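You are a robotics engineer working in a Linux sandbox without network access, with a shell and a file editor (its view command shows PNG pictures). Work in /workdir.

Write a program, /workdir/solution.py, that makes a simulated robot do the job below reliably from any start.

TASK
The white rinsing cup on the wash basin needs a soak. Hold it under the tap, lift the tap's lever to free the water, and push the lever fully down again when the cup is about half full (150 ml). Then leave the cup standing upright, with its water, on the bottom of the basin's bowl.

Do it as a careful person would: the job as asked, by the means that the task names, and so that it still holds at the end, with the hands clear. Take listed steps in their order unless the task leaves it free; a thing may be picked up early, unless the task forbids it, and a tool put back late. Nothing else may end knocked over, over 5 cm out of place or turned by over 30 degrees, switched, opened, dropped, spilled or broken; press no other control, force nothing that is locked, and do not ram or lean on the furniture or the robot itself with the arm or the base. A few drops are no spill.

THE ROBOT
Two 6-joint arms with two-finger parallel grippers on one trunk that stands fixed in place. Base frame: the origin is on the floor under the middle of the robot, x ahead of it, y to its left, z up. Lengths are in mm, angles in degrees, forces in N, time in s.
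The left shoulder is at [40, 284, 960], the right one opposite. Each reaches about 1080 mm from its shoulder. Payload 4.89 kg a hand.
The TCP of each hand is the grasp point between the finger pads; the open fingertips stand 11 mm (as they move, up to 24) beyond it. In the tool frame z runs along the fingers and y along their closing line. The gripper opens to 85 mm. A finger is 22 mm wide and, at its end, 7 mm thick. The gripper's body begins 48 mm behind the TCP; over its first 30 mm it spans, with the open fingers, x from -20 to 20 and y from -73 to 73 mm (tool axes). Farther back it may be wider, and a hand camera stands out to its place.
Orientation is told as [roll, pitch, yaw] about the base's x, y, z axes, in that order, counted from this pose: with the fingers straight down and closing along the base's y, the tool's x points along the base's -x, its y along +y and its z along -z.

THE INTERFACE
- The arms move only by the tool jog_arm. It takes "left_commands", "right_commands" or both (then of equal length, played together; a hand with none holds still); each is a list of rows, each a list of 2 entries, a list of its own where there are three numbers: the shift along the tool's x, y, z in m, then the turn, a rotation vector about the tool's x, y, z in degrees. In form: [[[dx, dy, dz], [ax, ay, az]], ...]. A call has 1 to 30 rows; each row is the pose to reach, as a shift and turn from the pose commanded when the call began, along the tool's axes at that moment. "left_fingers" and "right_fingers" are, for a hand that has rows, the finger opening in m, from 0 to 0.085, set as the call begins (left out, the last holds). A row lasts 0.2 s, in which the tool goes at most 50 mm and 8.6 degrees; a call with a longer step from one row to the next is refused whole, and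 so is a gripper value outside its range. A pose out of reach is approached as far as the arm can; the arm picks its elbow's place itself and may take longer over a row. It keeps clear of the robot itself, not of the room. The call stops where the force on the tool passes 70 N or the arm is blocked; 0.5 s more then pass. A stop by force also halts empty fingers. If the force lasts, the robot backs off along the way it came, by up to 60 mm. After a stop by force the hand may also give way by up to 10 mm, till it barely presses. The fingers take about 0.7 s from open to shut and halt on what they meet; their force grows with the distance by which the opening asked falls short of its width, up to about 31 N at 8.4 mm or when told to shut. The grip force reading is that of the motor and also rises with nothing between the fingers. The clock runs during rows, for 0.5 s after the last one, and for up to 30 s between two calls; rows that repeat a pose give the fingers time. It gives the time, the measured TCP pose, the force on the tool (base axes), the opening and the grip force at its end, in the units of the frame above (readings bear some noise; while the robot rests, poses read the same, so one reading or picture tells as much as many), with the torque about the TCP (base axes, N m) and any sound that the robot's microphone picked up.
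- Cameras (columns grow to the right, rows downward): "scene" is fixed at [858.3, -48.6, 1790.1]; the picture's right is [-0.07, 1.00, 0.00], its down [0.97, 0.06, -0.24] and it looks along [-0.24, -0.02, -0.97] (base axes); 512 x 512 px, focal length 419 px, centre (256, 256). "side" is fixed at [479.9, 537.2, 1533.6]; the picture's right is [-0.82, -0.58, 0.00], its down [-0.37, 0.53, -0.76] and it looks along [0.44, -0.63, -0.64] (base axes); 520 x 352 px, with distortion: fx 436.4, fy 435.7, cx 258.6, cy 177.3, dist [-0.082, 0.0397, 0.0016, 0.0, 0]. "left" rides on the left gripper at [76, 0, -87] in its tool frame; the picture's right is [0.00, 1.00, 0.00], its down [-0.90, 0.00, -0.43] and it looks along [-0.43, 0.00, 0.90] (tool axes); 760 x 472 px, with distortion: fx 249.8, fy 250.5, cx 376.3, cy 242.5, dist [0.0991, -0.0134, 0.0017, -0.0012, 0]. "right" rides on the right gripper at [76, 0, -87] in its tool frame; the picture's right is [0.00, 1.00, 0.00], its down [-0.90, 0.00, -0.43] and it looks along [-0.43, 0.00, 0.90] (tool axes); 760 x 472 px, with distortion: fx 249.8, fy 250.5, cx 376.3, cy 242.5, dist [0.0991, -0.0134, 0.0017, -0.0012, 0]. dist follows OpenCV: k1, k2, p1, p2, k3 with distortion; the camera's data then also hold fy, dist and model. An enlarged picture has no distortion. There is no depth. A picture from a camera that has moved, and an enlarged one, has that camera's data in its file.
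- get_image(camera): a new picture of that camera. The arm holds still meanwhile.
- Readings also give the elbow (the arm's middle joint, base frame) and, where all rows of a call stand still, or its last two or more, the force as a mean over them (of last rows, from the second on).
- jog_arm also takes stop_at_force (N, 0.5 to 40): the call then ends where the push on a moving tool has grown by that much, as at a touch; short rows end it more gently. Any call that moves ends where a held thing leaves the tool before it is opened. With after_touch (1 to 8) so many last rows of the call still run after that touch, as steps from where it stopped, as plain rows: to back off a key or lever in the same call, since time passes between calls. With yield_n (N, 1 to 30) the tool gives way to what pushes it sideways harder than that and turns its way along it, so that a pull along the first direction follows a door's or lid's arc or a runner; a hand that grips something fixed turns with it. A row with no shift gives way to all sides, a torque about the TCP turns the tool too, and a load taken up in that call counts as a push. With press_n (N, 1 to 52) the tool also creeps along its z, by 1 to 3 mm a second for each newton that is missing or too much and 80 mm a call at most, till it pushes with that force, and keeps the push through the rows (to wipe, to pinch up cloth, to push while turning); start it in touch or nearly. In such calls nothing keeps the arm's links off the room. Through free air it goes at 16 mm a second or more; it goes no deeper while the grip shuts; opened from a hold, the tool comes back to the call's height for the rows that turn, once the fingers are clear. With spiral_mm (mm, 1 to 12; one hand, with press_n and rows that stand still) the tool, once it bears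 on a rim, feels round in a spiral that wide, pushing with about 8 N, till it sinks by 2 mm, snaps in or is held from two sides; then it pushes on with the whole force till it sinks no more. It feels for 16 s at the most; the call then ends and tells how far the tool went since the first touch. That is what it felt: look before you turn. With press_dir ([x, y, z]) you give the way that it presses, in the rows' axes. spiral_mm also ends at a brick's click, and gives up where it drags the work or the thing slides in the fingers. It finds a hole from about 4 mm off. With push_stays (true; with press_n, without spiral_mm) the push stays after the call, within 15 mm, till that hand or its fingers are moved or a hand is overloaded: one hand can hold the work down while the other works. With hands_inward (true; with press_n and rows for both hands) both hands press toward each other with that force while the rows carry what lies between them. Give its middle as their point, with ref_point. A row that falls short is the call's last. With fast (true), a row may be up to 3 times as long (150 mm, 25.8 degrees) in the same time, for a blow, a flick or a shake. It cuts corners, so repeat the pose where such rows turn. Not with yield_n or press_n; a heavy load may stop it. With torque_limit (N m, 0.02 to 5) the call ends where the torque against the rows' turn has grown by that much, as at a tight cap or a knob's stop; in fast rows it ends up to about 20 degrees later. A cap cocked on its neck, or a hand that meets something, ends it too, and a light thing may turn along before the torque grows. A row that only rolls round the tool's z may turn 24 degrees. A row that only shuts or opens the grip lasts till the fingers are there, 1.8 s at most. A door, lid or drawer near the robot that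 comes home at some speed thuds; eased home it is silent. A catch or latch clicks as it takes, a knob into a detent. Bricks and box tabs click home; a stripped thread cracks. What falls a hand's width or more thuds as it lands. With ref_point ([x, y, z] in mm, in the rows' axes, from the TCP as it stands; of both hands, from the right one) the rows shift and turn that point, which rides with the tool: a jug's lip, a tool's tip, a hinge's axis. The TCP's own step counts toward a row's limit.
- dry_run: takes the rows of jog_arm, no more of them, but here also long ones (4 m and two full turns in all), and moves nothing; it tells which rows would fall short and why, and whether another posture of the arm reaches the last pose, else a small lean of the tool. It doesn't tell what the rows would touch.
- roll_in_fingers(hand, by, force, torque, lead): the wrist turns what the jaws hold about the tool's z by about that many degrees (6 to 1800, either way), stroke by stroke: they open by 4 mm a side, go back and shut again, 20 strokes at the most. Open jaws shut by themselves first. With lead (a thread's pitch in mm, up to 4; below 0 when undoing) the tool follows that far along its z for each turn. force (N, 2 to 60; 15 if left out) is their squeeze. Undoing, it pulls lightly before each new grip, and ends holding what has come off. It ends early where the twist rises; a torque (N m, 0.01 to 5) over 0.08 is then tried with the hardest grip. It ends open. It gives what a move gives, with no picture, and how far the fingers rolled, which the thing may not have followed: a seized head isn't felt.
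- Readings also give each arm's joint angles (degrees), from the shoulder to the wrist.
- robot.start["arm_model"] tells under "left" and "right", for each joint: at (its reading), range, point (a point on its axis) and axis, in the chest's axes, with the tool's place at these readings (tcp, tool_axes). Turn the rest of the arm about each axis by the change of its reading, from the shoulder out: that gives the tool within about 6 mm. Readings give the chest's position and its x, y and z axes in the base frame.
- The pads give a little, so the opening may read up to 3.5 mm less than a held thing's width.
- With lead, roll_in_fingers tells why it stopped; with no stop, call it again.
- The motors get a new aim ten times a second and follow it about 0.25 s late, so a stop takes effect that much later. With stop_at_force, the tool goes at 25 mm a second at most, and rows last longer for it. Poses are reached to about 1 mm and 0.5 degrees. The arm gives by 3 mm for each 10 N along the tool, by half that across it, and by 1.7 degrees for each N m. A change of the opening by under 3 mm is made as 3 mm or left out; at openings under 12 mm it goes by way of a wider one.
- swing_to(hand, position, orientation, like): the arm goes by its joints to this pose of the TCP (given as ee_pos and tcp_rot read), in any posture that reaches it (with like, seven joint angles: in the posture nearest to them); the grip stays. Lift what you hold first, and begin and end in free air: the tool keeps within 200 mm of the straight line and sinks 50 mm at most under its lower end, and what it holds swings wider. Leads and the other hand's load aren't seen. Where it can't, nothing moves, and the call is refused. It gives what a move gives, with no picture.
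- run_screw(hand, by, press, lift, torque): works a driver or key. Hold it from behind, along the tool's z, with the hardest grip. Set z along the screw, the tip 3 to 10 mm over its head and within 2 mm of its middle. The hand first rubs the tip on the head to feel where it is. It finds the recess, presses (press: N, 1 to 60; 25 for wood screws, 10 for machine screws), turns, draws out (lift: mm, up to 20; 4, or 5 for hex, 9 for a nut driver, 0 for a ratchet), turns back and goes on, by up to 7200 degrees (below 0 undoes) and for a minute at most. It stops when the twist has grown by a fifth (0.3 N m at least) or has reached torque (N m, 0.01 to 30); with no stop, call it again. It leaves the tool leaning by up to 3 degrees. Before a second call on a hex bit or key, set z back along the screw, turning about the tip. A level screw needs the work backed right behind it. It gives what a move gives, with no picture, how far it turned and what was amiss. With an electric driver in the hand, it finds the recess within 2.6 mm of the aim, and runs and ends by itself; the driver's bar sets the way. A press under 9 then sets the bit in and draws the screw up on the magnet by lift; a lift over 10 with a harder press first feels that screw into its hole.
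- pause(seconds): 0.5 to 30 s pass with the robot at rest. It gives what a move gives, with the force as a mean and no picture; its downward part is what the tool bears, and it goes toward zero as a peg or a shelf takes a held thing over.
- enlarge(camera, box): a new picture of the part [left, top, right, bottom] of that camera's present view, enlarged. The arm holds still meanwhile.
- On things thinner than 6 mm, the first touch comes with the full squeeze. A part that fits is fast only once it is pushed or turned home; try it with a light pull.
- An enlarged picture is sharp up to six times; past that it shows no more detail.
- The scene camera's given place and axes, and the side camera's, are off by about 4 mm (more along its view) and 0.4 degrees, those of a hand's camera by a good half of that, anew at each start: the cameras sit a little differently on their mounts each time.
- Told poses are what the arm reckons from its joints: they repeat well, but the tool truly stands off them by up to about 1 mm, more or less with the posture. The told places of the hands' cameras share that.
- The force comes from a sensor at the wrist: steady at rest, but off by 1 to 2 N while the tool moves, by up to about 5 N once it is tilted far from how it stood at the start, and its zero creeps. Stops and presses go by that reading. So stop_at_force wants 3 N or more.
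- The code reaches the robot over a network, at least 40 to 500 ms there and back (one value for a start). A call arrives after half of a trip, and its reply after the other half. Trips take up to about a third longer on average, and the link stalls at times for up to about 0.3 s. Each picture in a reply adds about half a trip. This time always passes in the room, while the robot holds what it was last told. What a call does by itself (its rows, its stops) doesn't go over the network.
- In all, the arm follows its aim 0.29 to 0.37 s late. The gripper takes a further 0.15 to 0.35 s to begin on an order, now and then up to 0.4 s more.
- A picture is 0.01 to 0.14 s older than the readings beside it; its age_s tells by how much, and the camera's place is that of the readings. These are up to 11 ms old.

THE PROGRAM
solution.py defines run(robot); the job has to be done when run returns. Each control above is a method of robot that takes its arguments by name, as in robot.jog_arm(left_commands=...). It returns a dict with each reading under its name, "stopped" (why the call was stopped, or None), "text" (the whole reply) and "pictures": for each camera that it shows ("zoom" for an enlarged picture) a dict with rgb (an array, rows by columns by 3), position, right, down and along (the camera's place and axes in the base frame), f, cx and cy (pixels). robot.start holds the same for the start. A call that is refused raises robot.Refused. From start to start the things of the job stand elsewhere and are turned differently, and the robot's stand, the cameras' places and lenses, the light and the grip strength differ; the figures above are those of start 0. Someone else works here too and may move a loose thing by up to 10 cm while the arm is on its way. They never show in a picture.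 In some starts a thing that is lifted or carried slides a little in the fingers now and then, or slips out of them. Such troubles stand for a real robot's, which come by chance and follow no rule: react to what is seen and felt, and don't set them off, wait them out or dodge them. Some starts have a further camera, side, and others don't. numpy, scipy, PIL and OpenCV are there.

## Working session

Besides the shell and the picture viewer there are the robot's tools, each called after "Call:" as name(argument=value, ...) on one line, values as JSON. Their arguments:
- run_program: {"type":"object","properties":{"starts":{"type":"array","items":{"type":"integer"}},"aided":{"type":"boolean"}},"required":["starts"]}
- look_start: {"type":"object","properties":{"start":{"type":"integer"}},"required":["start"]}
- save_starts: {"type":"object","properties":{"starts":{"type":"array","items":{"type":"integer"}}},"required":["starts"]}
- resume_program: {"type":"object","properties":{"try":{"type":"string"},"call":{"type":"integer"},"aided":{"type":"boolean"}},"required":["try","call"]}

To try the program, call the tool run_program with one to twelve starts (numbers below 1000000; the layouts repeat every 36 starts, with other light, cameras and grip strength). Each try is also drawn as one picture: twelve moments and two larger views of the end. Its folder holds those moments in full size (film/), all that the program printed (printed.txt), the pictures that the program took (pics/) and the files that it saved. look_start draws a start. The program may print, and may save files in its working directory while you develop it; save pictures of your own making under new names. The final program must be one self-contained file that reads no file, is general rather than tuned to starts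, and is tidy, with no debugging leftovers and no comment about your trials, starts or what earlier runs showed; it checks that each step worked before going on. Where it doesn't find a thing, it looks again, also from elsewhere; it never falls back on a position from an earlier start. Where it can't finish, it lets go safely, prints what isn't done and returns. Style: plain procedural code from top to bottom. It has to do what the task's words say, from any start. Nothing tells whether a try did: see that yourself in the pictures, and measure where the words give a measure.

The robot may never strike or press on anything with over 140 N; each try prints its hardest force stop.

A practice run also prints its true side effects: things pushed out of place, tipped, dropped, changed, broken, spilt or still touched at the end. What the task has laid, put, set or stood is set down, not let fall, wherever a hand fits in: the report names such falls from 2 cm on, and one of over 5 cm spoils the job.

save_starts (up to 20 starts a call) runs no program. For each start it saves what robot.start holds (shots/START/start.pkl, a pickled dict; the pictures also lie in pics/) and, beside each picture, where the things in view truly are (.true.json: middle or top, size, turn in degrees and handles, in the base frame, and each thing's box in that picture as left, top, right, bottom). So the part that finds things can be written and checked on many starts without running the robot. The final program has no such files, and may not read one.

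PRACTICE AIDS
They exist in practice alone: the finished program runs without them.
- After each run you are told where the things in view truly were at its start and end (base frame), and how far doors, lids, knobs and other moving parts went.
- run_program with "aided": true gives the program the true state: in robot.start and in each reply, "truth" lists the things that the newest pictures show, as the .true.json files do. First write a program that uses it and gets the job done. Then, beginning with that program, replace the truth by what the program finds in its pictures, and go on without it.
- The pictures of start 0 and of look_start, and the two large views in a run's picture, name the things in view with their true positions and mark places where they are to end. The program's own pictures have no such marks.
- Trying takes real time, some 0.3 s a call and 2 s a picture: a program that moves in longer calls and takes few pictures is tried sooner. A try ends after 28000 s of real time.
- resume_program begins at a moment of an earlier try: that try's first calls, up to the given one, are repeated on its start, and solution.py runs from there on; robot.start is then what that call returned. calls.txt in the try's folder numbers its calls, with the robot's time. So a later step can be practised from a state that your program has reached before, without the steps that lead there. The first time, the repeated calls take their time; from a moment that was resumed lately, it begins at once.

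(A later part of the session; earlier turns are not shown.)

```bash
cd /workdir; ls; ls dev; wc -l dev/main.py; cat dev/main.py
```

```text
dev
pics
runs
shots
solution.py
start0
v
c1.py
c10.py
c11.py
c12.py
c13.py
c14.py
c15.py
c16.py
c17.py
c2.py
c20.py
c21.py
c22.py
c23.py
c24.py
c25.py
c26.py
c27.py
c28.py
c3.py
c30.py
c31.py
c32.py
c33.py
c34.py
c35.py
c36.py
c37.py
c38.py
c39.py
c4.py
c40.py
c41.py
c42.py
c43.py
c44.py
c45.py
c46.py
c47.py
c48.py
c49.py
c5.py
c50.py
c6.py
c7.py
c8.py
c9.py
cal.pkl
drop.py
dv.py
e1.py
e2.py
e3.py
e4.py
e5.py
e6.py
e7.py
force.py
geo.py
lib0.py
lib1.py
main.py
main_v1.py
main_v2.py
main_v2a.py
main_v3.py
main_v4.py
main_v5.py
model.py
off.py
rep.py
s1.py
see.py
show.py
summ.py
summ2.py
t1.py
t2.py
wrap.py
x1.py
x2.py
x3.py
x4.py
x5.py
821 dev/main.py
"""Half fill the rinsing cup at the tap and stand it on the bottom of the basin's bowl.

The left hand holds the cup by its rim; the right hand works the lever and watches the water rise.
Where the left arm can't reach the basin, the right hand holds the cup and works the lever with its knuckle.
Things are found by fitting their outlines to the edges in the pictures.
Lengths are in mm, angles in degrees, water in ml. Places are given in the basin's frame:
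origin on the floor under the drain, x toward the wall, y to the left, z up.
"""
import cv2
import numpy as np
from scipy.spatial.transform import Rotation

HANDS = ("left", "right")
UP = np.array([0.0, 0.0, 1.0])
RNG = np.random.default_rng(0)

# A hand camera's place and its axes (right, down, along) in the tool frame, and edges of the open gripper.
LENS = np.array([75.8, 0.0, -86.6])
LENS_AXES = np.array([[0.0, -0.9026, -0.4305], [1.0, 0.0, 0.0], [0.0, -0.4305, 0.9026]])
GRIPPER_LINES = [[(8, 42.6, 11.6), (-8.5, 42.6, 11.4)], [(-10.6, 42.6, 8), (-10.7, 42.6, -25)],
                 [(11.2, 49.2, 6), (11.2, 49.2, 0)], [(12, 14, -48.9), (12, 7.7, -48.9), (11.8, 0, -50.8)]]

# The basin's left half: outer rim, edge of the bowl, joint with the wall.
BASIN_LINES = [
    [(x, y, 789) for x, y in [(200, 253), (50, 253), (-30, 248), (-91, 236), (-140, 206), (-173, 164), (-195, 109),
                              (-206, 45), (-206, 0)]],
    [(x, y, 803) for x, y in [(50, 204), (0, 207), (-51, 203), (-101, 179), (-132, 141), (-152, 81), (-156, 30), (-156, 0)]],
    [(230, 200, 826), (230, 0, 826)]]
DRAIN = np.array([0.2, -0.5, 672.3])
NOZZLE = np.array([91.0, 3.7, 870.0])
LEVER_TIP = np.array([163.3, 61.8, 935.7])
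LEVER_KNEE = np.array([172.6, 33.0, 927.6])
LEVER_PIVOT = np.array([183.0, 4.0, 905.0])
LEVER_HINGE = np.array([0.9435, 0.3312, 0.0])
LEVER_RISE = np.array([0.149, -0.424, 0.893])

# The edges of the cup's lip (see round_outline), and places of the middle of its rim.
LIP_RINGS = [(-1.5, 39.7, -80, 80, 22), (-1.2, 43.7, 80, 280, 26), (-9.5, 43.7, -80, 80, 14)]
RIM_ON_LEDGE = 916
RIM_ON_DRAIN = 772
OVER_BOWL = np.array([20.0, 15.0, 858.0])
BESIDE_SPOUT = np.array([50.0, 75.0, 858.0])

# The two ways to work: how far the hand with the cup leans back, the side where it takes the cup on the ledge,
# where it holds the rim under the tap, and the sector of the cup's far wall that the right camera sees there.
TWO_HANDED = {"hands": HANDS, "holder": "left", "lean": 30, "side": 90, "under tap": (67, 3, 855), "sector": (-20, 70)}
ONE_HANDED = {"hands": ["right"], "holder": "right", "lean": 0, "side": 105, "under tap": (67, 18, 855), "sector": (-45, 12)}
LEFT_REACH = 1020  # from the left arm's foot to the nozzle

# Where the lever's tip lies in the tool frame when the outer finger's knuckle lifts it and when it presses it,
# and how far the hand then tilts, which keeps both the cup off the basin and the wrist off the wall.
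LIFTING = (0, 53, -81), 2
PRESSING = (0, 29, -11), 7

WANTED_WATER = 150
ENOUGH_WATER = 128
SHUTTING_TIME = 1.2  # seconds from the order to the last drop
STATE = {}


class CupLost(Exception):
    """The cup is no longer in the fingers."""


# ---------------------------------------------------------------- geometry

def unit(v):
    v = np.asarray(v, float)
    return v / np.linalg.norm(v, axis=-1, keepdims=True)


def turn_about(axis, degrees):
    return Rotation.from_rotvec(axis * degrees, degrees=True).as_matrix()


def turn_onto(a, b):
    """The shortest turn that brings direction a onto direction b."""
    return Rotation.from_quat([*np.cross(a, b), 1 + a @ b]).as_matrix()


def tilt_of(axis):
    return np.degrees(np.arccos(np.clip(axis[2], -1, 1)))


def to_basin(place, axes):
    return (place - STATE["origin"]) @ STATE["turn"], STATE["turn"].T @ axes


def to_base(place, axes):
    return STATE["origin"] + STATE["turn"] @ place, STATE["turn"] @ axes


def shift_basin(stand):
    """Move the basin's frame by x, y, z and yaw, given in that frame."""
    STATE["origin"], STATE["turn"] = to_base(stand[:3], turn_about(UP, stand[3]))


def camera_pose(eye, target):
    """The tool pose that puts a hand's camera at eye and points it at target."""
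    along = unit(np.subtract(target, eye))
    right = unit(np.cross(UP, along))
    axes = np.c_[right, np.cross(along, right), along] @ LENS_AXES.T
    return eye - axes @ LENS, axes


def pinch_pose(rim, axis, bearing, radius=39.5):
    """The tool pose that pinches the cup's wall on the side given by bearing, leaning outward and back."""
    axes = Rotation.from_euler("YXY", (180, 17, -STATE["lean"]), degrees=True).as_matrix()
    turn = turn_onto(UP, axis) @ turn_about(UP, bearing - 90)
    return rim + turn @ (-STATE["lean"] / 5, radius + 3, -5), turn @ axes


def knuckle_pose(touching, tilt, rise):
    """The pose of the hand with the cup in which a point of it touches the shut lever, or stands higher by rise."""
    axes = Rotation.from_euler("ZY", (-20, -tilt), degrees=True).as_matrix() @ pinch_pose(np.zeros(3), UP, 0)[1]
    return LEVER_TIP - 4 * unit(LEVER_TIP - LEVER_KNEE) + rise * LEVER_RISE - axes @ touching, axes


def lever_pose(lift=0.0, back=0.0):
    """The tool pose that holds the lever lifted by that angle, or stands back from it."""
    rod = unit(LEVER_TIP - LEVER_KNEE)
    along = turn_about(rod, 57) @ unit(LEVER_HINGE - (LEVER_HINGE @ rod) * rod)
    closing = np.cross(rod, along)
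    along = unit(along + 0.035 * rod)
    turn = turn_about(LEVER_HINGE, lift)
    place = LEVER_TIP - 9.5 * rod - (13 + back) * along
    return LEVER_PIVOT + turn @ (place - LEVER_PIVOT), turn @ np.c_[np.cross(closing, along), closing, along]


# ---------------------------------------------------------------- fitting outlines to pictures

def make_view(picture, frame, offset=(0, 0, 0)):
    """A picture with its camera's data in the given frame; offset corrects the camera's place along its own axes."""
    origin, turn = frame
    axes = turn.T @ np.array([picture["right"], picture["down"], picture["along"]], float).T
    view = {key: float(picture[key]) for key in ("f", "cx", "cy")}
    view.update(fy=float(picture.get("fy", picture["f"])), dist=[float(k) for k in picture.get("dist", [0] * 5)],
                eye=(picture["position"] - origin) @ turn + axes @ offset, axes=axes, rgb=picture["rgb"], fields={})
    return view


def edge_field(rgb):
    """Thin edges as doubled-angle normals whose length saturates with the contrast."""
    smooth = cv2.GaussianBlur(rgb.astype(np.float32), (0, 0), 1.1)
    layers = np.dstack([smooth.mean(2), (smooth[..., 0] - smooth[..., 2]) / 2])
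    dx, dy = cv2.Sobel(layers, -1, 1, 0), cv2.Sobel(layers, -1, 0, 1)
    cos2, sin2 = (dx * dx - dy * dy).sum(2), (2 * dx * dy).sum(2)
    power, angle = np.hypot(cos2, sin2), np.arctan2(sin2, cos2) / 2
    rows, cols = np.indices(power.shape, np.float32)
    ridge = np.ones(power.shape, bool)
    for side in (-1, 1):
        ridge &= power >= cv2.remap(power, cols + side * np.cos(angle), rows + side * np.sin(angle), cv2.INTER_LINEAR)
    gain = ridge / (power + 10 * np.median(power) + 1e-6)
    return np.dstack([cos2 * gain, sin2 * gain]).astype(np.float32)


def project(view, points):
    """Pixel columns and rows of points; what lies behind or far beside the camera lands off the picture."""
    x, y, z = np.moveaxis(((points - view["eye"]) @ view["axes"]).astype(np.float32), -1, 0)
    z = np.maximum(z, 1)
    x, y = x / z, y / z
    k1, k2, p1, p2, _ = view["dist"]
    r = np.minimum(x * x + y * y, 3)
    swell = 1 + r * (k1 + r * k2)
    x, y = x * swell + 2 * p1 * x * y + p2 * (r + 2 * x * x), y * swell + p1 * (r + 2 * y * y) + 2 * p2 * x * y
    return np.where(r < 3, view["cx"] + view["f"] * x, -99), view["cy"] + view["fy"] * y


def support(view, outline, blur):
    """For each point of each outline, from about 0 to 1: how well an edge of its direction runs through it."""
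    fields = view["fields"]
    if not fields:
        fields[0] = edge_field(view["rgb"])
    if blur not in fields:
        fields[blur] = cv2.GaussianBlur(fields[0], (0, 0), blur) * (2.5 * blur)
    points, tangents = outline
    u, v = project(view, points)
    u2, v2 = project(view, points + tangents)
    du, dv = u2 - u, v2 - v
    field = cv2.remap(fields[blur], u, v, cv2.INTER_LINEAR)
    return (field[..., 0] * (dv * dv - du * du) - field[..., 1] * 2 * du * dv) / (du * du + dv * dv + 1e-9)


def climb(score, guess, spread, blurs, count=160):
    """Cross-entropy search for the parameters that score best, on ever sharper edges."""
    mean, root = np.array(guess, float), np.diag(np.array(spread, float))
    for blur in blurs:
        for _ in range(4):
            tries = mean + RNG.normal(size=(count, len(mean))) @ root.T
            best = tries[np.argsort(score(tries, blur))[-count // 8:]]
            steps = best - mean
            root = np.linalg.cholesky(0.75 * steps.T @ steps / len(best) + 0.25 * root @ root.T)
            mean = best.mean(0)
    return mean, score(mean[None], blurs[-1])[0]


def mirrored_outline(lines, spacing):
    """Points and tangents along polylines and along their mirror images in y."""
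    points, tangents = [], []
    for line in [np.array(line) * (1, side, 1) for line in lines for side in (-1, 1)]:
        for a, b in zip(line, line[1:]):
            count = max(1, round(np.linalg.norm(b - a) / spacing))
            points += [a + (b - a) * (i + 0.5) / count for i in range(count)]
            tangents += [unit(b - a)] * count
    return np.array(points), np.array(tangents)


def round_outline(eye, foot, axis, rings=(), walls=()):
    """Outline of a round thing seen from eye, for many poses (rows of foot and axis) at once.

    rings: (height, radius, first and last angle from the side facing the eye, points);
    walls: (lower height, its radius, upper height, its radius, points on each side).
    """
    foot, axis = (a[:, None] for a in np.broadcast_arrays(np.atleast_2d(foot), unit(np.atleast_2d(axis))))
    rise = ((eye - foot) * axis).sum(-1, keepdims=True)
    out = eye - foot - rise * axis
    reach, front = np.linalg.norm(out, axis=-1, keepdims=True), unit(out)
    side = np.cross(axis, front)
    points, tangents = [], []
    for height, radius, first, last, count in rings:
        angle = np.radians(first + (last - first) * (np.arange(count) + 0.5) / count)[:, None]
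        points.append(foot + height * axis + radius * (np.cos(angle) * front + np.sin(angle) * side))
        tangents.append(np.cos(angle) * side - np.sin(angle) * front)
    for low, low_radius, high, high_radius, count in walls:
        flare = (high_radius - low_radius) / (high - low)
        cos = np.clip((low_radius + flare * (rise - low)) / reach, -1, 1)
        along = ((high - low) * (np.arange(count) + 0.5) / count)[:, None]
        for sign in (-1, 1):
            radial = cos * front + sign * np.sqrt(1 - cos * cos) * side
            points.append(foot + (low + along) * axis + (low_radius + flare * along) * radial)
            tangents.append(np.broadcast_to(axis + flare * radial, points[-1].shape))
    return np.concatenate(points, 1), np.concatenate(tangents, 1)


def joined(outlines):
    return tuple(np.vstack([outline[i].reshape(-1, 3) for outline in outlines]) for i in (0, 1))


def placed(outline, stands):
    """An outline moved to many stands (rows of x, y, z and yaw)."""
    turns = turn_about(UP, stands[:, 3:]).transpose(0, 2, 1)
    return outline[0] @ turns + stands[:, None, :3], outline[1] @ turns


def cup_outline(eye, rim, axis):
    return round_outline(eye, rim, axis, LIP_RINGS + [(-93.8, 33.7, -80, 80, 16)], [(-90, 34.1, -18, 38.8, 12)])


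def drain_outline(eye):
    around = np.radians(np.arange(30, 360, 60))
    holes = DRAIN + 12 * np.c_[np.cos(around), np.sin(around), np.zeros(6)]
    return joined([round_outline(eye, DRAIN, UP, [(0, 25.9, -180, 180, 30)]),
                   round_outline(eye, holes, UP, [(0, 2.9, -180, 180, 6)])])


def tap_outline(eye):
    """Body, lever, spout and nozzle of the tap, and the overflow ring under it."""
    body = [(822, 26.2, -90, 90, 14), (882.4, 21.8, -80, 80, 12), (896.4, 21.8, -80, 80, 12), (910.3, 21.6, -180, 180, 18)]
    return joined([
        round_outline(eye, (183.7, 3.5, 0), UP, body, [(832, 22.3, 905, 22, 10)]),
        round_outline(eye, LEVER_KNEE, LEVER_TIP - LEVER_KNEE, [(31.3, 5.5, -180, 180, 8)], [(0, 5.5, 31, 5.5, 10)]),
        round_outline(eye, (155, 5.1, 863.8), (-69.3, -1.4, 27.6), [(74.6, 10.9, -180, 180, 12)], [(0, 12.2, 65, 10.9, 10)]),
        round_outline(eye, NOZZLE, UP, [(0, 8.2, -100, 100, 6)]),
        round_outline(eye, (112.4, -0.4, 772), (-1, 0, 0.4), [(0, 7.5, -180, 180, 12)])])


def whole_basin_outline(eye):
    return joined([tap_outline(eye), drain_outline(eye), mirrored_outline(BASIN_LINES, 30)])


def mount_error(view):
    """How far a hand camera sits off its told place, from where its view (in the tool frame) shows the open gripper."""
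    points, tangents = mirrored_outline(GRIPPER_LINES, 0.8)

    def score(tries, blur):
        return support(view, (points - (tries @ view["axes"].T)[:, None], tangents), blur).mean(1)

    error, quality = climb(score, [0, 0, 0], [2, 2, 3.5], (4, 2, 1))
    return error if quality > 0.4 else np.zeros(3)


def search_basin(views):
    """The stand (base frame) of a basin that faces the robot, or None if no stand fits clearly best."""
    outline = mirrored_outline(BASIN_LINES, 30)

    def score(stands, blur):
        outlines = placed(outline, stands)
        return sum(support(view, outlines, blur).sum(1) for view in views)

    x, y, turn = np.mgrid[-100:1150:25, -1000:1001:25, -48:49:8].reshape(3, -1)
    stands = np.c_[x, y, 0 * x, turn + np.degrees(np.arctan2(y, x))][abs(np.hypot(x, y) - 800) < 300]
    scores = np.concatenate([score(part, 7) for part in np.array_split(stands, 20)])
    fits = []
    for _ in range(8):
        guess = stands[np.argmax(scores)]
        scores[np.linalg.norm((stands - guess) * (1, 1, 1, 4), axis=1) < 70] = -np.inf
        fits.append(climb(score, guess, (15, 15, 3, 4), (5, 3, 2), 80))
    best, agreement = max(fits, key=lambda fit: fit[1])
    rivals = [other for stand, other in fits if np.linalg.norm((stand - best)[:2]) > 120]
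    return best if agreement > max([40] + rivals) * 1.3 else None
< truncated lines 395-562 >
...change varies their places."""
    views = []
    for sides in [HANDS] if STATE["holder"] == "left" else [["right"], ["left"]]:
        go(robot, {hand: lookout(side, change) for hand, side in zip(STATE["hands"], sides)}, speed=240)
        views += look_with_all(robot)
    return views


# ---------------------------------------------------------------- the steps of the job

def locate_basin(robot):
    """Find the basin from afar, choose the hands that reach it, then take its exact stand from close by."""
    base = np.zeros(3), np.eye(3)
    pictures = robot.start["pictures"]
    STATE["mount"] = {hand: mount_error(make_view(pictures[hand], told_pose(hand))) for hand in HANDS}
    views = [make_view(picture, base, STATE["mount"].get(name, np.zeros(3))) for name, picture in pictures.items()]
    stand = search_basin(views)
    homes = dict(STATE["aim"])
    for yaw in (0, -40, 40):
        if stand is not None:
            break
        turn = turn_about(UP, yaw) @ turn_about(np.array([0, 1, 0]), -45)
        move(robot, {hand: (place + 60 * UP, turn @ axes) for hand, (place, axes) in homes.items()})
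        views += look_with_all(robot)
        stand = search_basin(views)
    if stand is None:
        raise RuntimeError("the wash basin was not found")
    shift_basin(stand)
    foot = np.add(robot.start["chest position"], robot.start["arm_model"]["left"]["point"][0])
    if np.linalg.norm(to_basin(foot, np.eye(3))[0] - NOZZLE) > LEFT_REACH:
        STATE.update(ONE_HANDED)
    for change in range(3):
        stand, quality = fit_fixture(survey(robot, change), whole_basin_outline, (12, 12, 15, 4.5), (12, 6, 3, 2, 1))
        if quality > 0.13:
            return shift_basin(stand)
    raise RuntimeError("the tap was not found")


def find_cup(robot):
    """Look for the cup, from several places if need be."""
    for change in range(3):
        cup = search_cup(survey(robot, change))
        if cup:
            return cup
    raise RuntimeError("the cup was not found standing on the ledge or in the bowl")


def take_cup(robot, cup):
    """Pinch the cup's rim, checking on the way that the cup is still there. Gives the place of its rim."""
    hand = STATE["holder"]
    for _ in range(6):
        bearing = STATE["side"] if cup[0][2] > 860 else 60
        above = shifted(pinch_pose(*cup, bearing), 42 * cup[1])
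        go(robot, {hand: above}, **{hand + "_fingers": 0.036})
        seen = search_cup([look(robot, hand)])
        if seen and np.linalg.norm(seen[0] - cup[0]) < 5:
            cup = seen
            astride = move(robot, {hand: pinch_pose(*cup, bearing)}, speed=100, stop_at_force=4)
            seen = search_cup([look(robot, hand)])
            if astride and seen and np.linalg.norm(seen[0] - cup[0]) < 4:
                if 5 < set_fingers(robot, hand, 0) < 16:
                    place, axes = pinch_pose(np.zeros(3), UP, 90, 37)
                    STATE["hold"] = -place @ axes, UP @ axes
                    return cup[0]
                set_fingers(robot, hand, 36)
            go(robot, {hand: above}, speed=80)
        cup = seen or find_cup(robot)
    raise RuntimeError("the cup could not be gripped")


def check_hold():
    if STATE["hold"] and reading(STATE["holder"], "width") < 4:
        STATE["hold"] = None
        raise CupLost("the cup slipped out of the fingers")


def hangs_low():
    """Whether the cup has slid far toward the fingertips."""
    return np.dot(*STATE["hold"]) < -1.5


def see_hold(views):
    """Update how the cup sits in the fingers, and give its rim and axis. A slide counts only if it fits clearly better."""
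    place, axes = tool_pose(STATE["holder"])
    rim, axis = place + axes @ STATE["hold"][0], axes @ STATE["hold"][1]
    slide, sag, swing = np.mgrid[-4:25:2, -0.2:0.21:0.05, -0.2:0.21:0.05].reshape(3, -1, 1)
    slid = fit_best_cup(views, rim - slide * axis, unit(axis + sag * axes[:, 0] + swing * axes[:, 1]), (2, 3, 0.05))
    kept = fit_cup(views, rim, axis, (0.7, 1, 0.015), (2, 1))
    rim, axis, _ = slid if slid[2] > max(kept[2] + 0.04, 0.25) else kept
    STATE["hold"] = (rim - place) @ axes, axis @ axes
    return rim, axis


def holding_pose(rim, bearing):
    """The tool pose that brings the held cup upright with its rim to that place."""
    axes = pinch_pose(rim, UP, bearing)[1]
    axes = turn_onto(axes @ STATE["hold"][1], UP) @ axes
    return rim - axes @ STATE["hold"][0], axes


def feel_with_cup(robot, pose, **options):
    """Move the hand that holds the cup and see that it still does. Tells whether it arrived."""
    arrived = move(robot, {STATE["holder"]: pose}, spin=36, **options)
    if not arrived:
        rest(robot, 0.5)
    check_hold()
    return arrived


def go_with_cup(robot, pose, speed=100, wait=0):
    if not feel_with_cup(robot, pose, speed=speed, wait=wait):
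        raise RuntimeError("the hand with the cup met something on its way")


def carry(robot, rim, bearing, speed=100):
    go_with_cup(robot, holding_pose(np.array(rim), bearing), speed)


def lift_cup(robot, rim):
    """Bring the cup from where it was gripped to the free air over the bowl; on the ledge, clear of the lever first."""
    x, y, z = rim
    if z > 860:
        y = max(y, 118)
        carry(robot, (x - 3, y, z + 1), STATE["side"], 50)
        carry(robot, (x - 10, y, z + 16), STATE["side"], 50)
        see_hold([look(robot, STATE["holder"])])
        carry(robot, (40, 100, 928), 80)
    else:
        carry(robot, (x, y, z + 30), 60, 50)
    carry(robot, OVER_BOWL, 68)


def hold_under_tap(robot):
    """Bring the cup's mouth under the nozzle, upright. Tells whether it is there, and still deep in the fingers."""
    for _ in range(5):
        rim, axis = see_hold(look_with_all(robot))
        if hangs_low():
            return False
        if np.linalg.norm(rim - STATE["under tap"]) < 3.5 and tilt_of(axis) < 2.5:
            return True
        carry(robot, STATE["under tap"], 68, 60)
    return False


def measure_water(robot):
    """Look at the water in the held cup; if the cup has slid, first bring it back under the nozzle."""
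    view = look(robot, STATE["holder"])
    rim, axis = see_hold([view])
    if np.linalg.norm(rim - STATE["under tap"]) > 7 or tilt_of(axis) > 6:
        carry(robot, STATE["under tap"], 68, 60)
        view = look(robot, STATE["holder"])
        rim, axis = see_hold([view])
    return water_in(view if STATE["holder"] == "right" else look(robot, "right"), rim, axis)


def grip_lever(robot):
    """Take the lever between the right fingers."""
    for _ in range(3):
        leave_lever(robot)
        stand, quality = fit_fixture([look(robot, "right")], tap_outline, (1.5, 1.5, 1.5, 0.1))
        STATE["lever shift"] = stand[:3] * (0.5 if quality > 0.25 else 0)
        STATE["at lever"] = True
        if move(robot, {"right": shifted(lever_pose(), STATE["lever shift"])}, speed=80, stop_at_force=10):
            if 10 < set_fingers(robot, "right", 8) < 20:
                return
    raise RuntimeError("the tap's lever could not be gripped")


def leave_lever(robot):
    """Let go of the lever and stand back from it."""
    if STATE["at lever"]:
        set_fingers(robot, "right", 30)
        go(robot, {"right": lever_pose(back=50)}, speed=80)
        STATE["at lever"] = False


def lower_gripped_lever(robot, wait):
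    """Push the gripped lever down till the hand is held back by its stop, and let go."""
    for lift in (-6, -8, -10):
        goal = shifted(lever_pose(lift), STATE["lever shift"])
        move(robot, {"right": goal}, wait=wait)
        wait = 0
        if (tool_pose("right")[0] - goal[0]) @ LEVER_RISE > 2.5:
            STATE["tap open"] = False
            break
    leave_lever(robot)


def lower_lever_with_knuckle(robot, wait):
    """Take the hand out of the water's way, press the lever down to its stop, and bring the cup back."""
    beside, over = pinch_pose(BESIDE_SPOUT, UP, 68), knuckle_pose(*PRESSING, 16)
    before = shifted(over, (-40, 10, 10))
    go_with_cup(robot, beside, wait=wait)
    if not STATE["hold"]:
        set_fingers(robot, "right", 8)
    go_with_cup(robot, before)
    go_with_cup(robot, over)
    if not feel_with_cup(robot, knuckle_pose(*PRESSING, -12), speed=15, stop_at_force=8):
        STATE["tap open"] = (tool_pose("right")[0] - knuckle_pose(*PRESSING, 0)[0]) @ LEVER_RISE > 6
    go_with_cup(robot, before)
    go_with_cup(robot, beside)
    if STATE["hold"]:
        carry(robot, STATE["under tap"], 68)
    else:
        rest(robot, 20)  # a cup on the drain lets the bowl empty only slowly


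def open_tap(robot, lift):
    """Lift the lever by about that angle. Gives the time from which the water runs into the cup."""
    if STATE["holder"] == "left":
        grip_lever(robot)
        STATE["tap open"] = True
        go(robot, {"right": shifted(lever_pose(lift), STATE["lever shift"])})
        return STATE["reply"]["time"] + 0.4
    go_with_cup(robot, knuckle_pose(*LIFTING, -10))
    STATE["tap open"] = True
    go_with_cup(robot, knuckle_pose(*LIFTING, 1.2 * lift + 3 * STATE["lifts"]), 20)
    STATE["lifts"] += 1  # each lift swivels the lever a little down the knuckle's slope
    go_with_cup(robot, knuckle_pose(*LIFTING, -10))
    carry(robot, STATE["under tap"], 68)
    return STATE["reply"]["time"] - 0.5


def shut_tap(robot, delay=0.0):
    """After the delay, push the lever fully down."""
    wait = round(max(delay, 0) / 0.2)
    if STATE["holder"] == "right":
        return lower_lever_with_knuckle(robot, wait)
    if not (STATE["at lever"] and 10 < reading("right", "width") < 20):
        grip_lever(robot)
    lower_gripped_lever(robot, wait)


def pour(robot, lift, water, flow):
    """Open the tap, follow the rising water and shut the tap in time. Gives the seconds that it ran."""
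    opened = open_tap(robot, lift)
    now = STATE["reply"]["time"]
    before, flows = now - 3.5, []
    while (delay := opened + (WANTED_WATER - water) / flow - now - SHUTTING_TIME) > now - before:
        seen, before = measure_water(robot), STATE["reply"]["time"]
        rest(robot, 0.5)
        check_hold()
        now = STATE["reply"]["time"]
        if seen > water + 20:
            flows.append((seen - water) / max((before + now) / 2 - opened, 1))
            flow = np.median(flows[-3:])
    shut_tap(robot, delay)
    return now + max(delay, 0) + SHUTTING_TIME - opened


def fill_cup(robot):
    """Half fill the held cup and see that the tap is tight. Gives the amount; None if the cup must be taken anew."""
    if STATE["holder"] == "left":
        go(robot, {"right": lever_pose(back=50)}, right_fingers=0.03)
    water, lift, flow = measure_water(robot), 5.5, 14
    for _ in range(4):
        if water > ENOUGH_WATER:
            break
        before, force = water, reading(STATE["holder"], "contact_force")[2]
        seconds = pour(robot, lift, water, flow)
        weighed = (force - reading(STATE["holder"], "contact_force")[2]) / 0.00981
        water = measure_water(robot) or before + (weighed if weighed > 60 else 0)
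        lift, flow = (lift, (water - before) / seconds) if water > before + 10 else (lift + 1.5, flow)
        if STATE["holder"] == "right" and hangs_low():
            STATE["tap open"] = True  # such a cup may meet the basin before the knuckle has the lever down
            return water if water > ENOUGH_WATER else None
    for _ in range(3):
        rest(robot, 3)
        check_hold()
        before, water = water, measure_water(robot) or water
        if water < before + 10 and not STATE["tap open"]:
            return water
        STATE["tap open"] = True
        shut_tap(robot)
        water = measure_water(robot) or water
    raise RuntimeError("the tap does not shut")


def stand_cup(robot):
    """Set the cup on the middle of the drain, the only level spot of the bowl. Gives its pose there, or None."""
    if STATE["holder"] == "left":
        go(robot, {"right": lookout("right")})
    carry(robot, OVER_BOWL, 68, 60)
    views = look_with_all(robot)
    see_hold(views)
    stand, quality = fit_fixture(views[:1], drain_outline, (2, 2, 0.5, 0.3))
    spot = (DRAIN + (stand[:3] if quality > 0.2 else 0)) * (1, 1, 0) + RIM_ON_DRAIN * UP
    for height in (25, 18):
        carry(robot, spot + height * UP, 60, 60)
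        see_hold(look_with_all(robot))
    carry(robot, spot + 10 * UP, 60, 60)
    if feel_with_cup(robot, holding_pose(spot - 12 * UP, 60), speed=20, stop_at_force=3):
        raise RuntimeError("the bottom of the bowl was not felt")
    move(robot, {STATE["holder"]: shifted(aimed_pose(STATE["holder"]), -1.5 * UP)})
    set_fingers(robot, STATE["holder"], 36)
    STATE["hold"] = None
    go(robot, {STATE["holder"]: shifted(aimed_pose(STATE["holder"]), 50 * UP)}, speed=80)
    return search_cup([look(robot, STATE["holder"])])


def stop_water(robot):
    """Shut the tap if it may be open, and take the right hand off it."""
    if STATE["tap open"]:
        shut_tap(robot)
    leave_lever(robot)


def do_job(robot):
    """Fill the cup and stand it in the bowl, taking it anew if it slides, falls or stands askew."""
    locate_basin(robot)
    cup, water = None, None
    for _ in range(6):
        try:
            lift_cup(robot, take_cup(robot, cup or find_cup(robot)))
            if water is None and hold_under_tap(robot):
                water = fill_cup(robot)
            cup = stand_cup(robot) or find_cup(robot)
            stop_water(robot)
        except CupLost:
            stop_water(robot)
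            set_fingers(robot, STATE["holder"], 36)
            cup, water = None, None
        if water is not None and tilt_of(cup[1]) < 6 and not STATE["tap open"]:
            go(robot, {STATE["holder"]: lookout("left")})
            return water
    raise RuntimeError("the cup does not stand filled and upright in the bowl")


def let_go(robot):
    """Leave things safe as far as that can be done: the tap shut and the cup set down."""
    for step in (stop_water, stand_cup, stop_water):
        try:
            if step is stop_water or STATE["hold"]:
                step(robot)
        except (RuntimeError, CupLost, robot.Refused) as trouble:
            print(f"While letting go: {trouble}.")
    if STATE["tap open"]:
        print("Not done: the tap may still be open.")
    if STATE["hold"]:
        print("Not done: the cup is still in the hand.")


def run(robot):
    STATE.update({"reply": robot.start, "origin": np.zeros(3), "turn": np.eye(3),
                  "hold": None, "at lever": False, "tap open": False, "lifts": 0, **TWO_HANDED})
    STATE["aim"] = {hand: told_pose(hand) for hand in HANDS}
    try:
        water = do_job(robot)
    except (RuntimeError, robot.Refused) as trouble:
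        print(f"Not done: {trouble}.")
        let_go(robot)
        return
    verdict = "Done" if abs(water - WANTED_WATER) < 35 else "Not done as asked"
    print(f"{verdict}: the tap is shut and the cup stands in the bowl with about {water:.0f} ml.")
```

```bash
cd /workdir; sed -n 290,480p dev/main.py; cat dev/force.py; cat dev/wrap.py
```

```text
    x, y, turn = np.mgrid[-100:1150:25, -1000:1001:25, -48:49:8].reshape(3, -1)
    stands = np.c_[x, y, 0 * x, turn + np.degrees(np.arctan2(y, x))][abs(np.hypot(x, y) - 800) < 300]
    scores = np.concatenate([score(part, 7) for part in np.array_split(stands, 20)])
    fits = []
    for _ in range(8):
        guess = stands[np.argmax(scores)]
        scores[np.linalg.norm((stands - guess) * (1, 1, 1, 4), axis=1) < 70] = -np.inf
        fits.append(climb(score, guess, (15, 15, 3, 4), (5, 3, 2), 80))
    best, agreement = max(fits, key=lambda fit: fit[1])
    rivals = [other for stand, other in fits if np.linalg.norm((stand - best)[:2]) > 120]
    return best if agreement > max([40] + rivals) * 1.3 else None


def fit_fixture(views, outline_from, spread, blurs=(2, 1)):
    """How a fixed part stands off its expected place (x, y, z and yaw), and the quality of the fit."""
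    outlines = [outline_from(view["eye"]) for view in views]

    def score(tries, blur):
        fit = np.mean([support(view, placed(outline, tries), blur).mean(1) for view, outline in zip(views, outlines)], 0)
        return fit - 0.002 * ((tries / spread) ** 2).sum(1)

    return climb(score, np.zeros(4), spread, blurs)


def fit_cup(views, rim, axis, spread, blurs=(4, 2, 2, 1)):
    """The middle of the cup's rim, its axis and the quality of the fit. spread: mm sideways, mm up, tilt."""
    across = np.linalg.svd([axis])[2][1:]
    spread = np.array(spread)[[0, 0, 1, 2, 2]]

    def score(tries, blur):
        rims, axes = rim + tries[:, :3], axis + tries[:, 3:] @ across
        fit = np.mean([support(view, cup_outline(view["eye"], rims, axes), blur).mean(1) for view in views], 0)
        return fit - 0.004 * ((tries / spread) ** 2).sum(1)

    best, quality = climb(score, np.zeros(5), spread, blurs)
    return rim + best[:3], unit(axis + best[3:] @ across), quality


def fit_best_cup(views, rims, axes, spread):
    """The fit of the cup that starts from the likeliest of these poses."""
    best = np.argmax(sum(support(view, cup_outline(view["eye"], rims, axes), 3).mean(1) for view in views))
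    return fit_cup(views, rims[best], axes[best], spread)


def align_rim(view, rim, axis):
    """The rim moved sideways to where this one view shows it, which cancels the camera's own error."""
    def score(tries, blur):
        lips = round_outline(view["eye"], rim + tries @ np.eye(2, 3), axis, LIP_RINGS)
        return support(view, lips, blur).mean(1) - 0.002 * (tries ** 2).sum(1)

    return rim + climb(score, (0, 0), (1.5, 1.5), (4, 2), 80)[0] @ np.eye(2, 3)


def search_cup(views):
    """The rim and axis of the cup where it rests on the ledge or in the bowl, or None."""
    x, y = np.mgrid[105:201:5, -225:226:5].reshape(2, -1)
    on_ledge = np.c_[x, y, 0 * x + RIM_ON_LEDGE], np.tile(UP, (len(x), 1))
    x, y, lean = np.mgrid[-40:41:5, -40:41:5, 0.1:0.31:0.1].reshape(3, -1)
    axes = unit(UP - lean[:, None] * np.c_[x, y, 0 * x] / np.maximum(np.hypot(x, y), 12)[:, None])
    in_bowl = np.c_[x, y, RIM_ON_DRAIN - 96 + np.hypot(x, y) / 4] + 96 * axes, axes
    fits = [fit_best_cup(views, *poses, (4, 2, 0.04)) for poses in (on_ledge, in_bowl)]
    rim, axis, quality = max(fits, key=lambda fit: fit[2])
    return (rim, axis) if quality > 0.28 else None


def sight_gap(eye, points, a, b):
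    """How closely the lines of sight to the points pass the stretch from a to b."""
    offsets = np.linspace(a, b, 8) - eye
    return np.sqrt(np.maximum((offsets ** 2).sum(1) - (unit(points - eye) @ offsets.T) ** 2, 0)).min(-1)


def water_in(view, rim, axis):
    """The water in the cup under the tap, from the level where its far inner wall turns bluish; 0 if none shows."""
    eye, rim = view["eye"], align_rim(view, rim, axis)
    depths = np.arange(10, 92, 0.5)
    radii = 37.5 - 0.066 * depths
    outward = turn_about(UP, np.arange(*STATE["sector"], 1.5)[:, None]) @ unit((rim - eye) * (1, 1, 0))
    wall = rim - depths[:, None, None] * axis / axis[2] + radii[:, None, None] * outward
    u, v = project(view, wall)
    mouth = wall + (eye - wall) * (((rim - wall) @ axis) / ((eye - wall) @ axis))[..., None]
    height, width = view["rgb"].shape[:2]
    seen = (u > 1) & (u < width - 2) & (v > 1) & (v < height - 2) & (np.linalg.norm(mouth - rim, axis=2) < 37)
    for a, b, radius in (((120, 4, 878), (89, 3.7, 890), 13.5), (NOZZLE, NOZZLE + 15 * UP, 10), (NOZZLE, NOZZLE - 70 * UP, 5)):
        seen &= sight_gap(eye, wall, a, b) > radius
    colour = cv2.remap(cv2.GaussianBlur(view["rgb"].astype(np.float32), (0, 0), 0.8), u, v, cv2.INTER_LINEAR) + 3
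    blueness = np.where(seen, np.log(colour[..., 2] / colour[..., 0]), np.nan)
    bands = (blueness[:-2] + blueness[1:-1] + blueness[2:]) / 3
    steps = bands[6:] - bands[:-6]
    counts = np.isfinite(steps).sum(1)
    strength = np.nansum(steps, 1) / np.maximum(counts, 1) * np.sqrt(np.minimum(counts, 16))
    if strength.max() < 0.13:
        return 0.0
    level = np.argmax(strength) + 4
    return np.pi / 3000 * (92.5 - depths[level]) * (31.4 ** 2 + 31.4 * radii[level] + radii[level] ** 2)


# ---------------------------------------------------------------- moving and looking

def reading(hand, name):
    return STATE["reply"][hand + "_" + name]


def told_pose(hand):
    """The tool's measured place and axes in the base frame."""
    turn = Rotation.from_euler("xyz", reading(hand, "tcp_rot"), degrees=True).as_matrix()
    return np.array(reading(hand, "ee_pos"), float), turn * (-1, 1, -1)


def tool_pose(hand):
    return to_basin(*told_pose(hand))


def aimed_pose(hand):
    return to_basin(*STATE["aim"][hand])


def shifted(pose, shift):
    return pose[0] + shift, pose[1]


def move(robot, goals, speed=200, spin=42, wait=0, **options):
    """Ease the hands to their goals, after a number of rows of waiting. Tells whether they arrived."""
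    starts = {hand: STATE["aim"][hand] for hand in goals}
    ends = {hand: to_base(*goals[hand]) for hand in goals}
    turns = {hand: Rotation.from_matrix(starts[hand][1].T @ ends[hand][1]).as_rotvec(degrees=True) for hand in goals}
    seconds = max(max(np.linalg.norm(ends[hand][0] - starts[hand][0]) / speed, np.linalg.norm(turns[hand]) / spin)
                  for hand in goals)
    steps = np.linspace(0, 1, max(2, int(np.ceil(1.5 * seconds / 0.2))) + 1)[1:]
    shares = np.r_[np.zeros(wait), steps * steps * (3 - 2 * steps)]
    done = 0
    for first in range(0, len(shares), 30):
        part, rows = shares[first:first + 30], {}
        for hand in goals:
            way = ends[hand][0] - starts[hand][0]
            along = way @ STATE["aim"][hand][1] / 1000
            rows[hand + "_commands"] = [[(along * share).tolist(), (turns[hand] * share).tolist()] for share in part - done]
            STATE["aim"][hand] = starts[hand][0] + way * part[-1], starts[hand][1] @ turn_about(turns[hand], part[-1])
        STATE["reply"], done = robot.jog_arm(**rows, **options), part[-1]
        if STATE["reply"]["stopped"]:
            break
    arrived = not STATE["reply"]["stopped"] and all(np.linalg.norm(told_pose(hand)[0] - ends[hand][0]) < 12 for hand in goals)
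    if not arrived:
        STATE["aim"].update({hand: told_pose(hand) for hand in goals})
    return arrived


def go(robot, goals, **options):
    """A move that has to arrive."""
    if not move(robot, goals, **options):
        raise RuntimeError(f"the {' and '.join(goals)} hand was held up: {STATE['reply']['stopped'] or 'out of reach'}")


def set_fingers(robot, hand, opening):
    """Ask for an opening and give the width that the fingers come to."""
    STATE["reply"] = robot.jog_arm(**{hand + "_commands": [[[0, 0, 0], [0, 0, 0]]] * 4, hand + "_fingers": opening / 1000})
    return reading(hand, "width")


def rest(robot, seconds):
    STATE["reply"] = robot.pause(seconds=seconds)


def look(robot, hand):
    picture = robot.get_image(camera=hand)["pictures"][hand]
    return make_view(picture, (STATE["origin"], STATE["turn"]), STATE["mount"][hand])


def look_with_all(robot):
    return [look(robot, hand) for hand in STATE["hands"]]


def lookout(side, change=0):
    """A pose above the front of the bowl, on its left or right side, from which a hand sees the basin."""
    eye, target = ((-50, 190, 1020), (130, 90, 840)) if side == "left" else ((-50, -110, 1020), (110, 10, 840))
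    return camera_pose(eye + change * np.array([-15, 15, 15]), target + change * np.array([-20, -20, 0]))


def survey(robot, change):
    """Views of the basin from both sides; change varies their places."""
    views = []
    for sides in [HANDS] if STATE["holder"] == "left" else [["right"], ["left"]]:
        go(robot, {hand: lookout(side, change) for hand, side in zip(STATE["hands"], sides)}, speed=240)
        views += look_with_all(robot)
    return views


# ---------------------------------------------------------------- the steps of the job

def locate_basin(robot):
    """Find the basin from afar, choose the hands that reach it, then take its exact stand from close by."""
    base = np.zeros(3), np.eye(3)


# ======== forced cases (not part of the final program) ========
_pour0, _low0, _run0 = pour, hangs_low, run
_F = {"pours": 0}
def pour(robot, lift, water, flow):
    global WANTED_WATER
    _F["pours"] += 1
    WANTED_WATER = 105 if _F["pours"] == 1 and _F["short"] else 150
    r = _pour0(robot, lift, water, flow)
    WANTED_WATER = 150
    _F["fake"] = _F["pours"] == 1 and _F["low"]
    return r
def hangs_low():
    return _F.pop("fake", False) or _low0()
def run(robot):
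    k = int(robot.start["pictures"]["right"]["rgb"].sum()) % 3
    _F["short"], _F["low"] = [(1, 0), (1, 1), (0, 1)][k]
    print("forced", _F)
    _run0(robot)


# ======== development logger (not part of the final program) ========
import pickle as _pk, time as _tm, traceback as _tb
np.set_printoptions(precision=2, suppress=True, linewidth=200)
_LOG, _TXT, _LAST = [], [], {}
def _say(*a): _TXT.append(' '.join(str(x) for x in a))
def _th(name): return next((t for t in _LAST.get('truth', []) if t['name'] == name), None)
def _true_frame():
    b = _LAST.get('basin')
    return np.array([b['top'][0], b['top'][1], 0.]), turn_about(UP, b['yaw'] + 90)
def _cup():
    c = _th('rinsing cup')
    if not c: return None
    o, R = _true_frame(); return ((np.array(c['centre']) - o) @ R).round(1).tolist(), c['tilt']
def _brief():
    l, k = _th('basin tap lever'), _th('basin tap heat collar')
    return f"cup {_cup()} lever {l and l['now']} collar {k and k['now']}"
class _Proxy:
    def __init__(s, r): s._r = r; s.start = r.start; s.Refused = r.Refused; s._n = 0
    def __getattr__(s, name):
        def call(**kw):
            rep = getattr(s._r, name)(**kw); s._n += name != 'dry_run'
            if rep.get('truth'): _LAST['truth'] = rep['truth']
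            if name == 'get_image':
                cam = kw['camera']; p = dict(rep['pictures'][cam]); 
                _LOG.append(dict(n=s._n, cam=cam, pic=p, step=_LAST.get('step'), r={k: v for k, v in STATE['reply'].items() if k not in ('pictures', 'text', 'arm_model')},
                                 truth=_LAST.get('truth'), frame=(STATE['origin'], STATE['turn']), off=STATE['mount'][cam] if cam in STATE['mount'] else None, hold=STATE.get('hold')))
                if 'keys' not in _LAST: _LAST['keys'] = 1; _say('image reply', list(rep), rep['text'][:300])
            elif 'time' in rep:
                hs = [h for h in HANDS if h + '_commands' in kw] or HANDS
                _say(f"#{s._n} t{rep['time']} {name[:3]}", *[f"{h[0].upper()} {to_basin(np.array(rep[h + '_ee_pos']), np.eye(3))[0].round(1).tolist()} F{rep[h + '_contact_force']} w{rep[h + '_width']}" for h in hs], _brief(), ('STOP ' + rep['stopped'][:150]) if rep['stopped'] else '')
                if 'heard' in rep['text'] or 'sound' in rep['text'] or 'microph' in rep['text']: _say('   TEXT', [l for l in rep['text'].split('\n') if 'heard' in l or 'sound' in l or 'microph' in l])
            return rep
        return call
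def _watch(name, show):
    f = globals()[name]
    def g(*a, **k):
        t = _tm.process_time(); r = f(*a, **k); _say('   ', name, show(r, a), '%.2fs' % (_tm.process_time() - t)); return r
    globals()[name] = g
def _step(name):
    if name not in globals(): return
    f = globals()[name]
    def g(*a, **k):
        old = _LAST.get('step'); _LAST['step'] = name; _say('==', name)
        try: return f(*a, **k)
        finally: _LAST['step'] = old
    globals()[name] = g
def _cupshow(r, a):
    s = f'n{len(a[0])} rim {r[0]} tilt {tilt_of(r[1]):.1f} q {r[2]:.2f}'
    if _th('rinsing cup') and r[2] > .2:
        c = _th('rinsing cup'); s += f" err {r[0] - 48 * r[1] - to_basin(np.array(c['centre']), np.eye(3))[0]} true tilt {c['tilt']}"
    return s
_watch('fit_cup', _cupshow); _watch('fit_fixture', lambda r, a: f'{a[1].__name__} {r[0]} q {r[1]:.2f}'); _watch('search_basin', lambda r, a: r)
_watch('water_in', lambda r, a: '%.0f' % r); _watch('mount_error', lambda r, a: r)
_watch('shift_basin', lambda r, a: (STATE['origin'] - _true_frame()[0], np.degrees(np.arcsin((STATE['turn'].T @ _true_frame()[1])[0, 1])).round(2)) if _LAST.get('basin') else '')
for _n in 'locate_basin find_cup take_cup lift_cup hold_under_tap fill_cup grip_lever pour shut_tap stand_cup right_cup let_go'.split(): _step(_n)
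_run = run
def run(robot):
    _LAST['truth'] = robot.start.get('truth', []); _LAST['basin'] = _th('wash basin')
    try: _run(_Proxy(robot))
    except Exception: _say(_tb.format_exc()); print('CRASH', _tb.format_exc()[-300:])
    open('debug.txt', 'w').write('\n'.join(_TXT) + '\n')
    for e in _LOG: e['pic'].pop('rgb')
    _pk.dump(_LOG, open('log.pkl', 'wb'))
```

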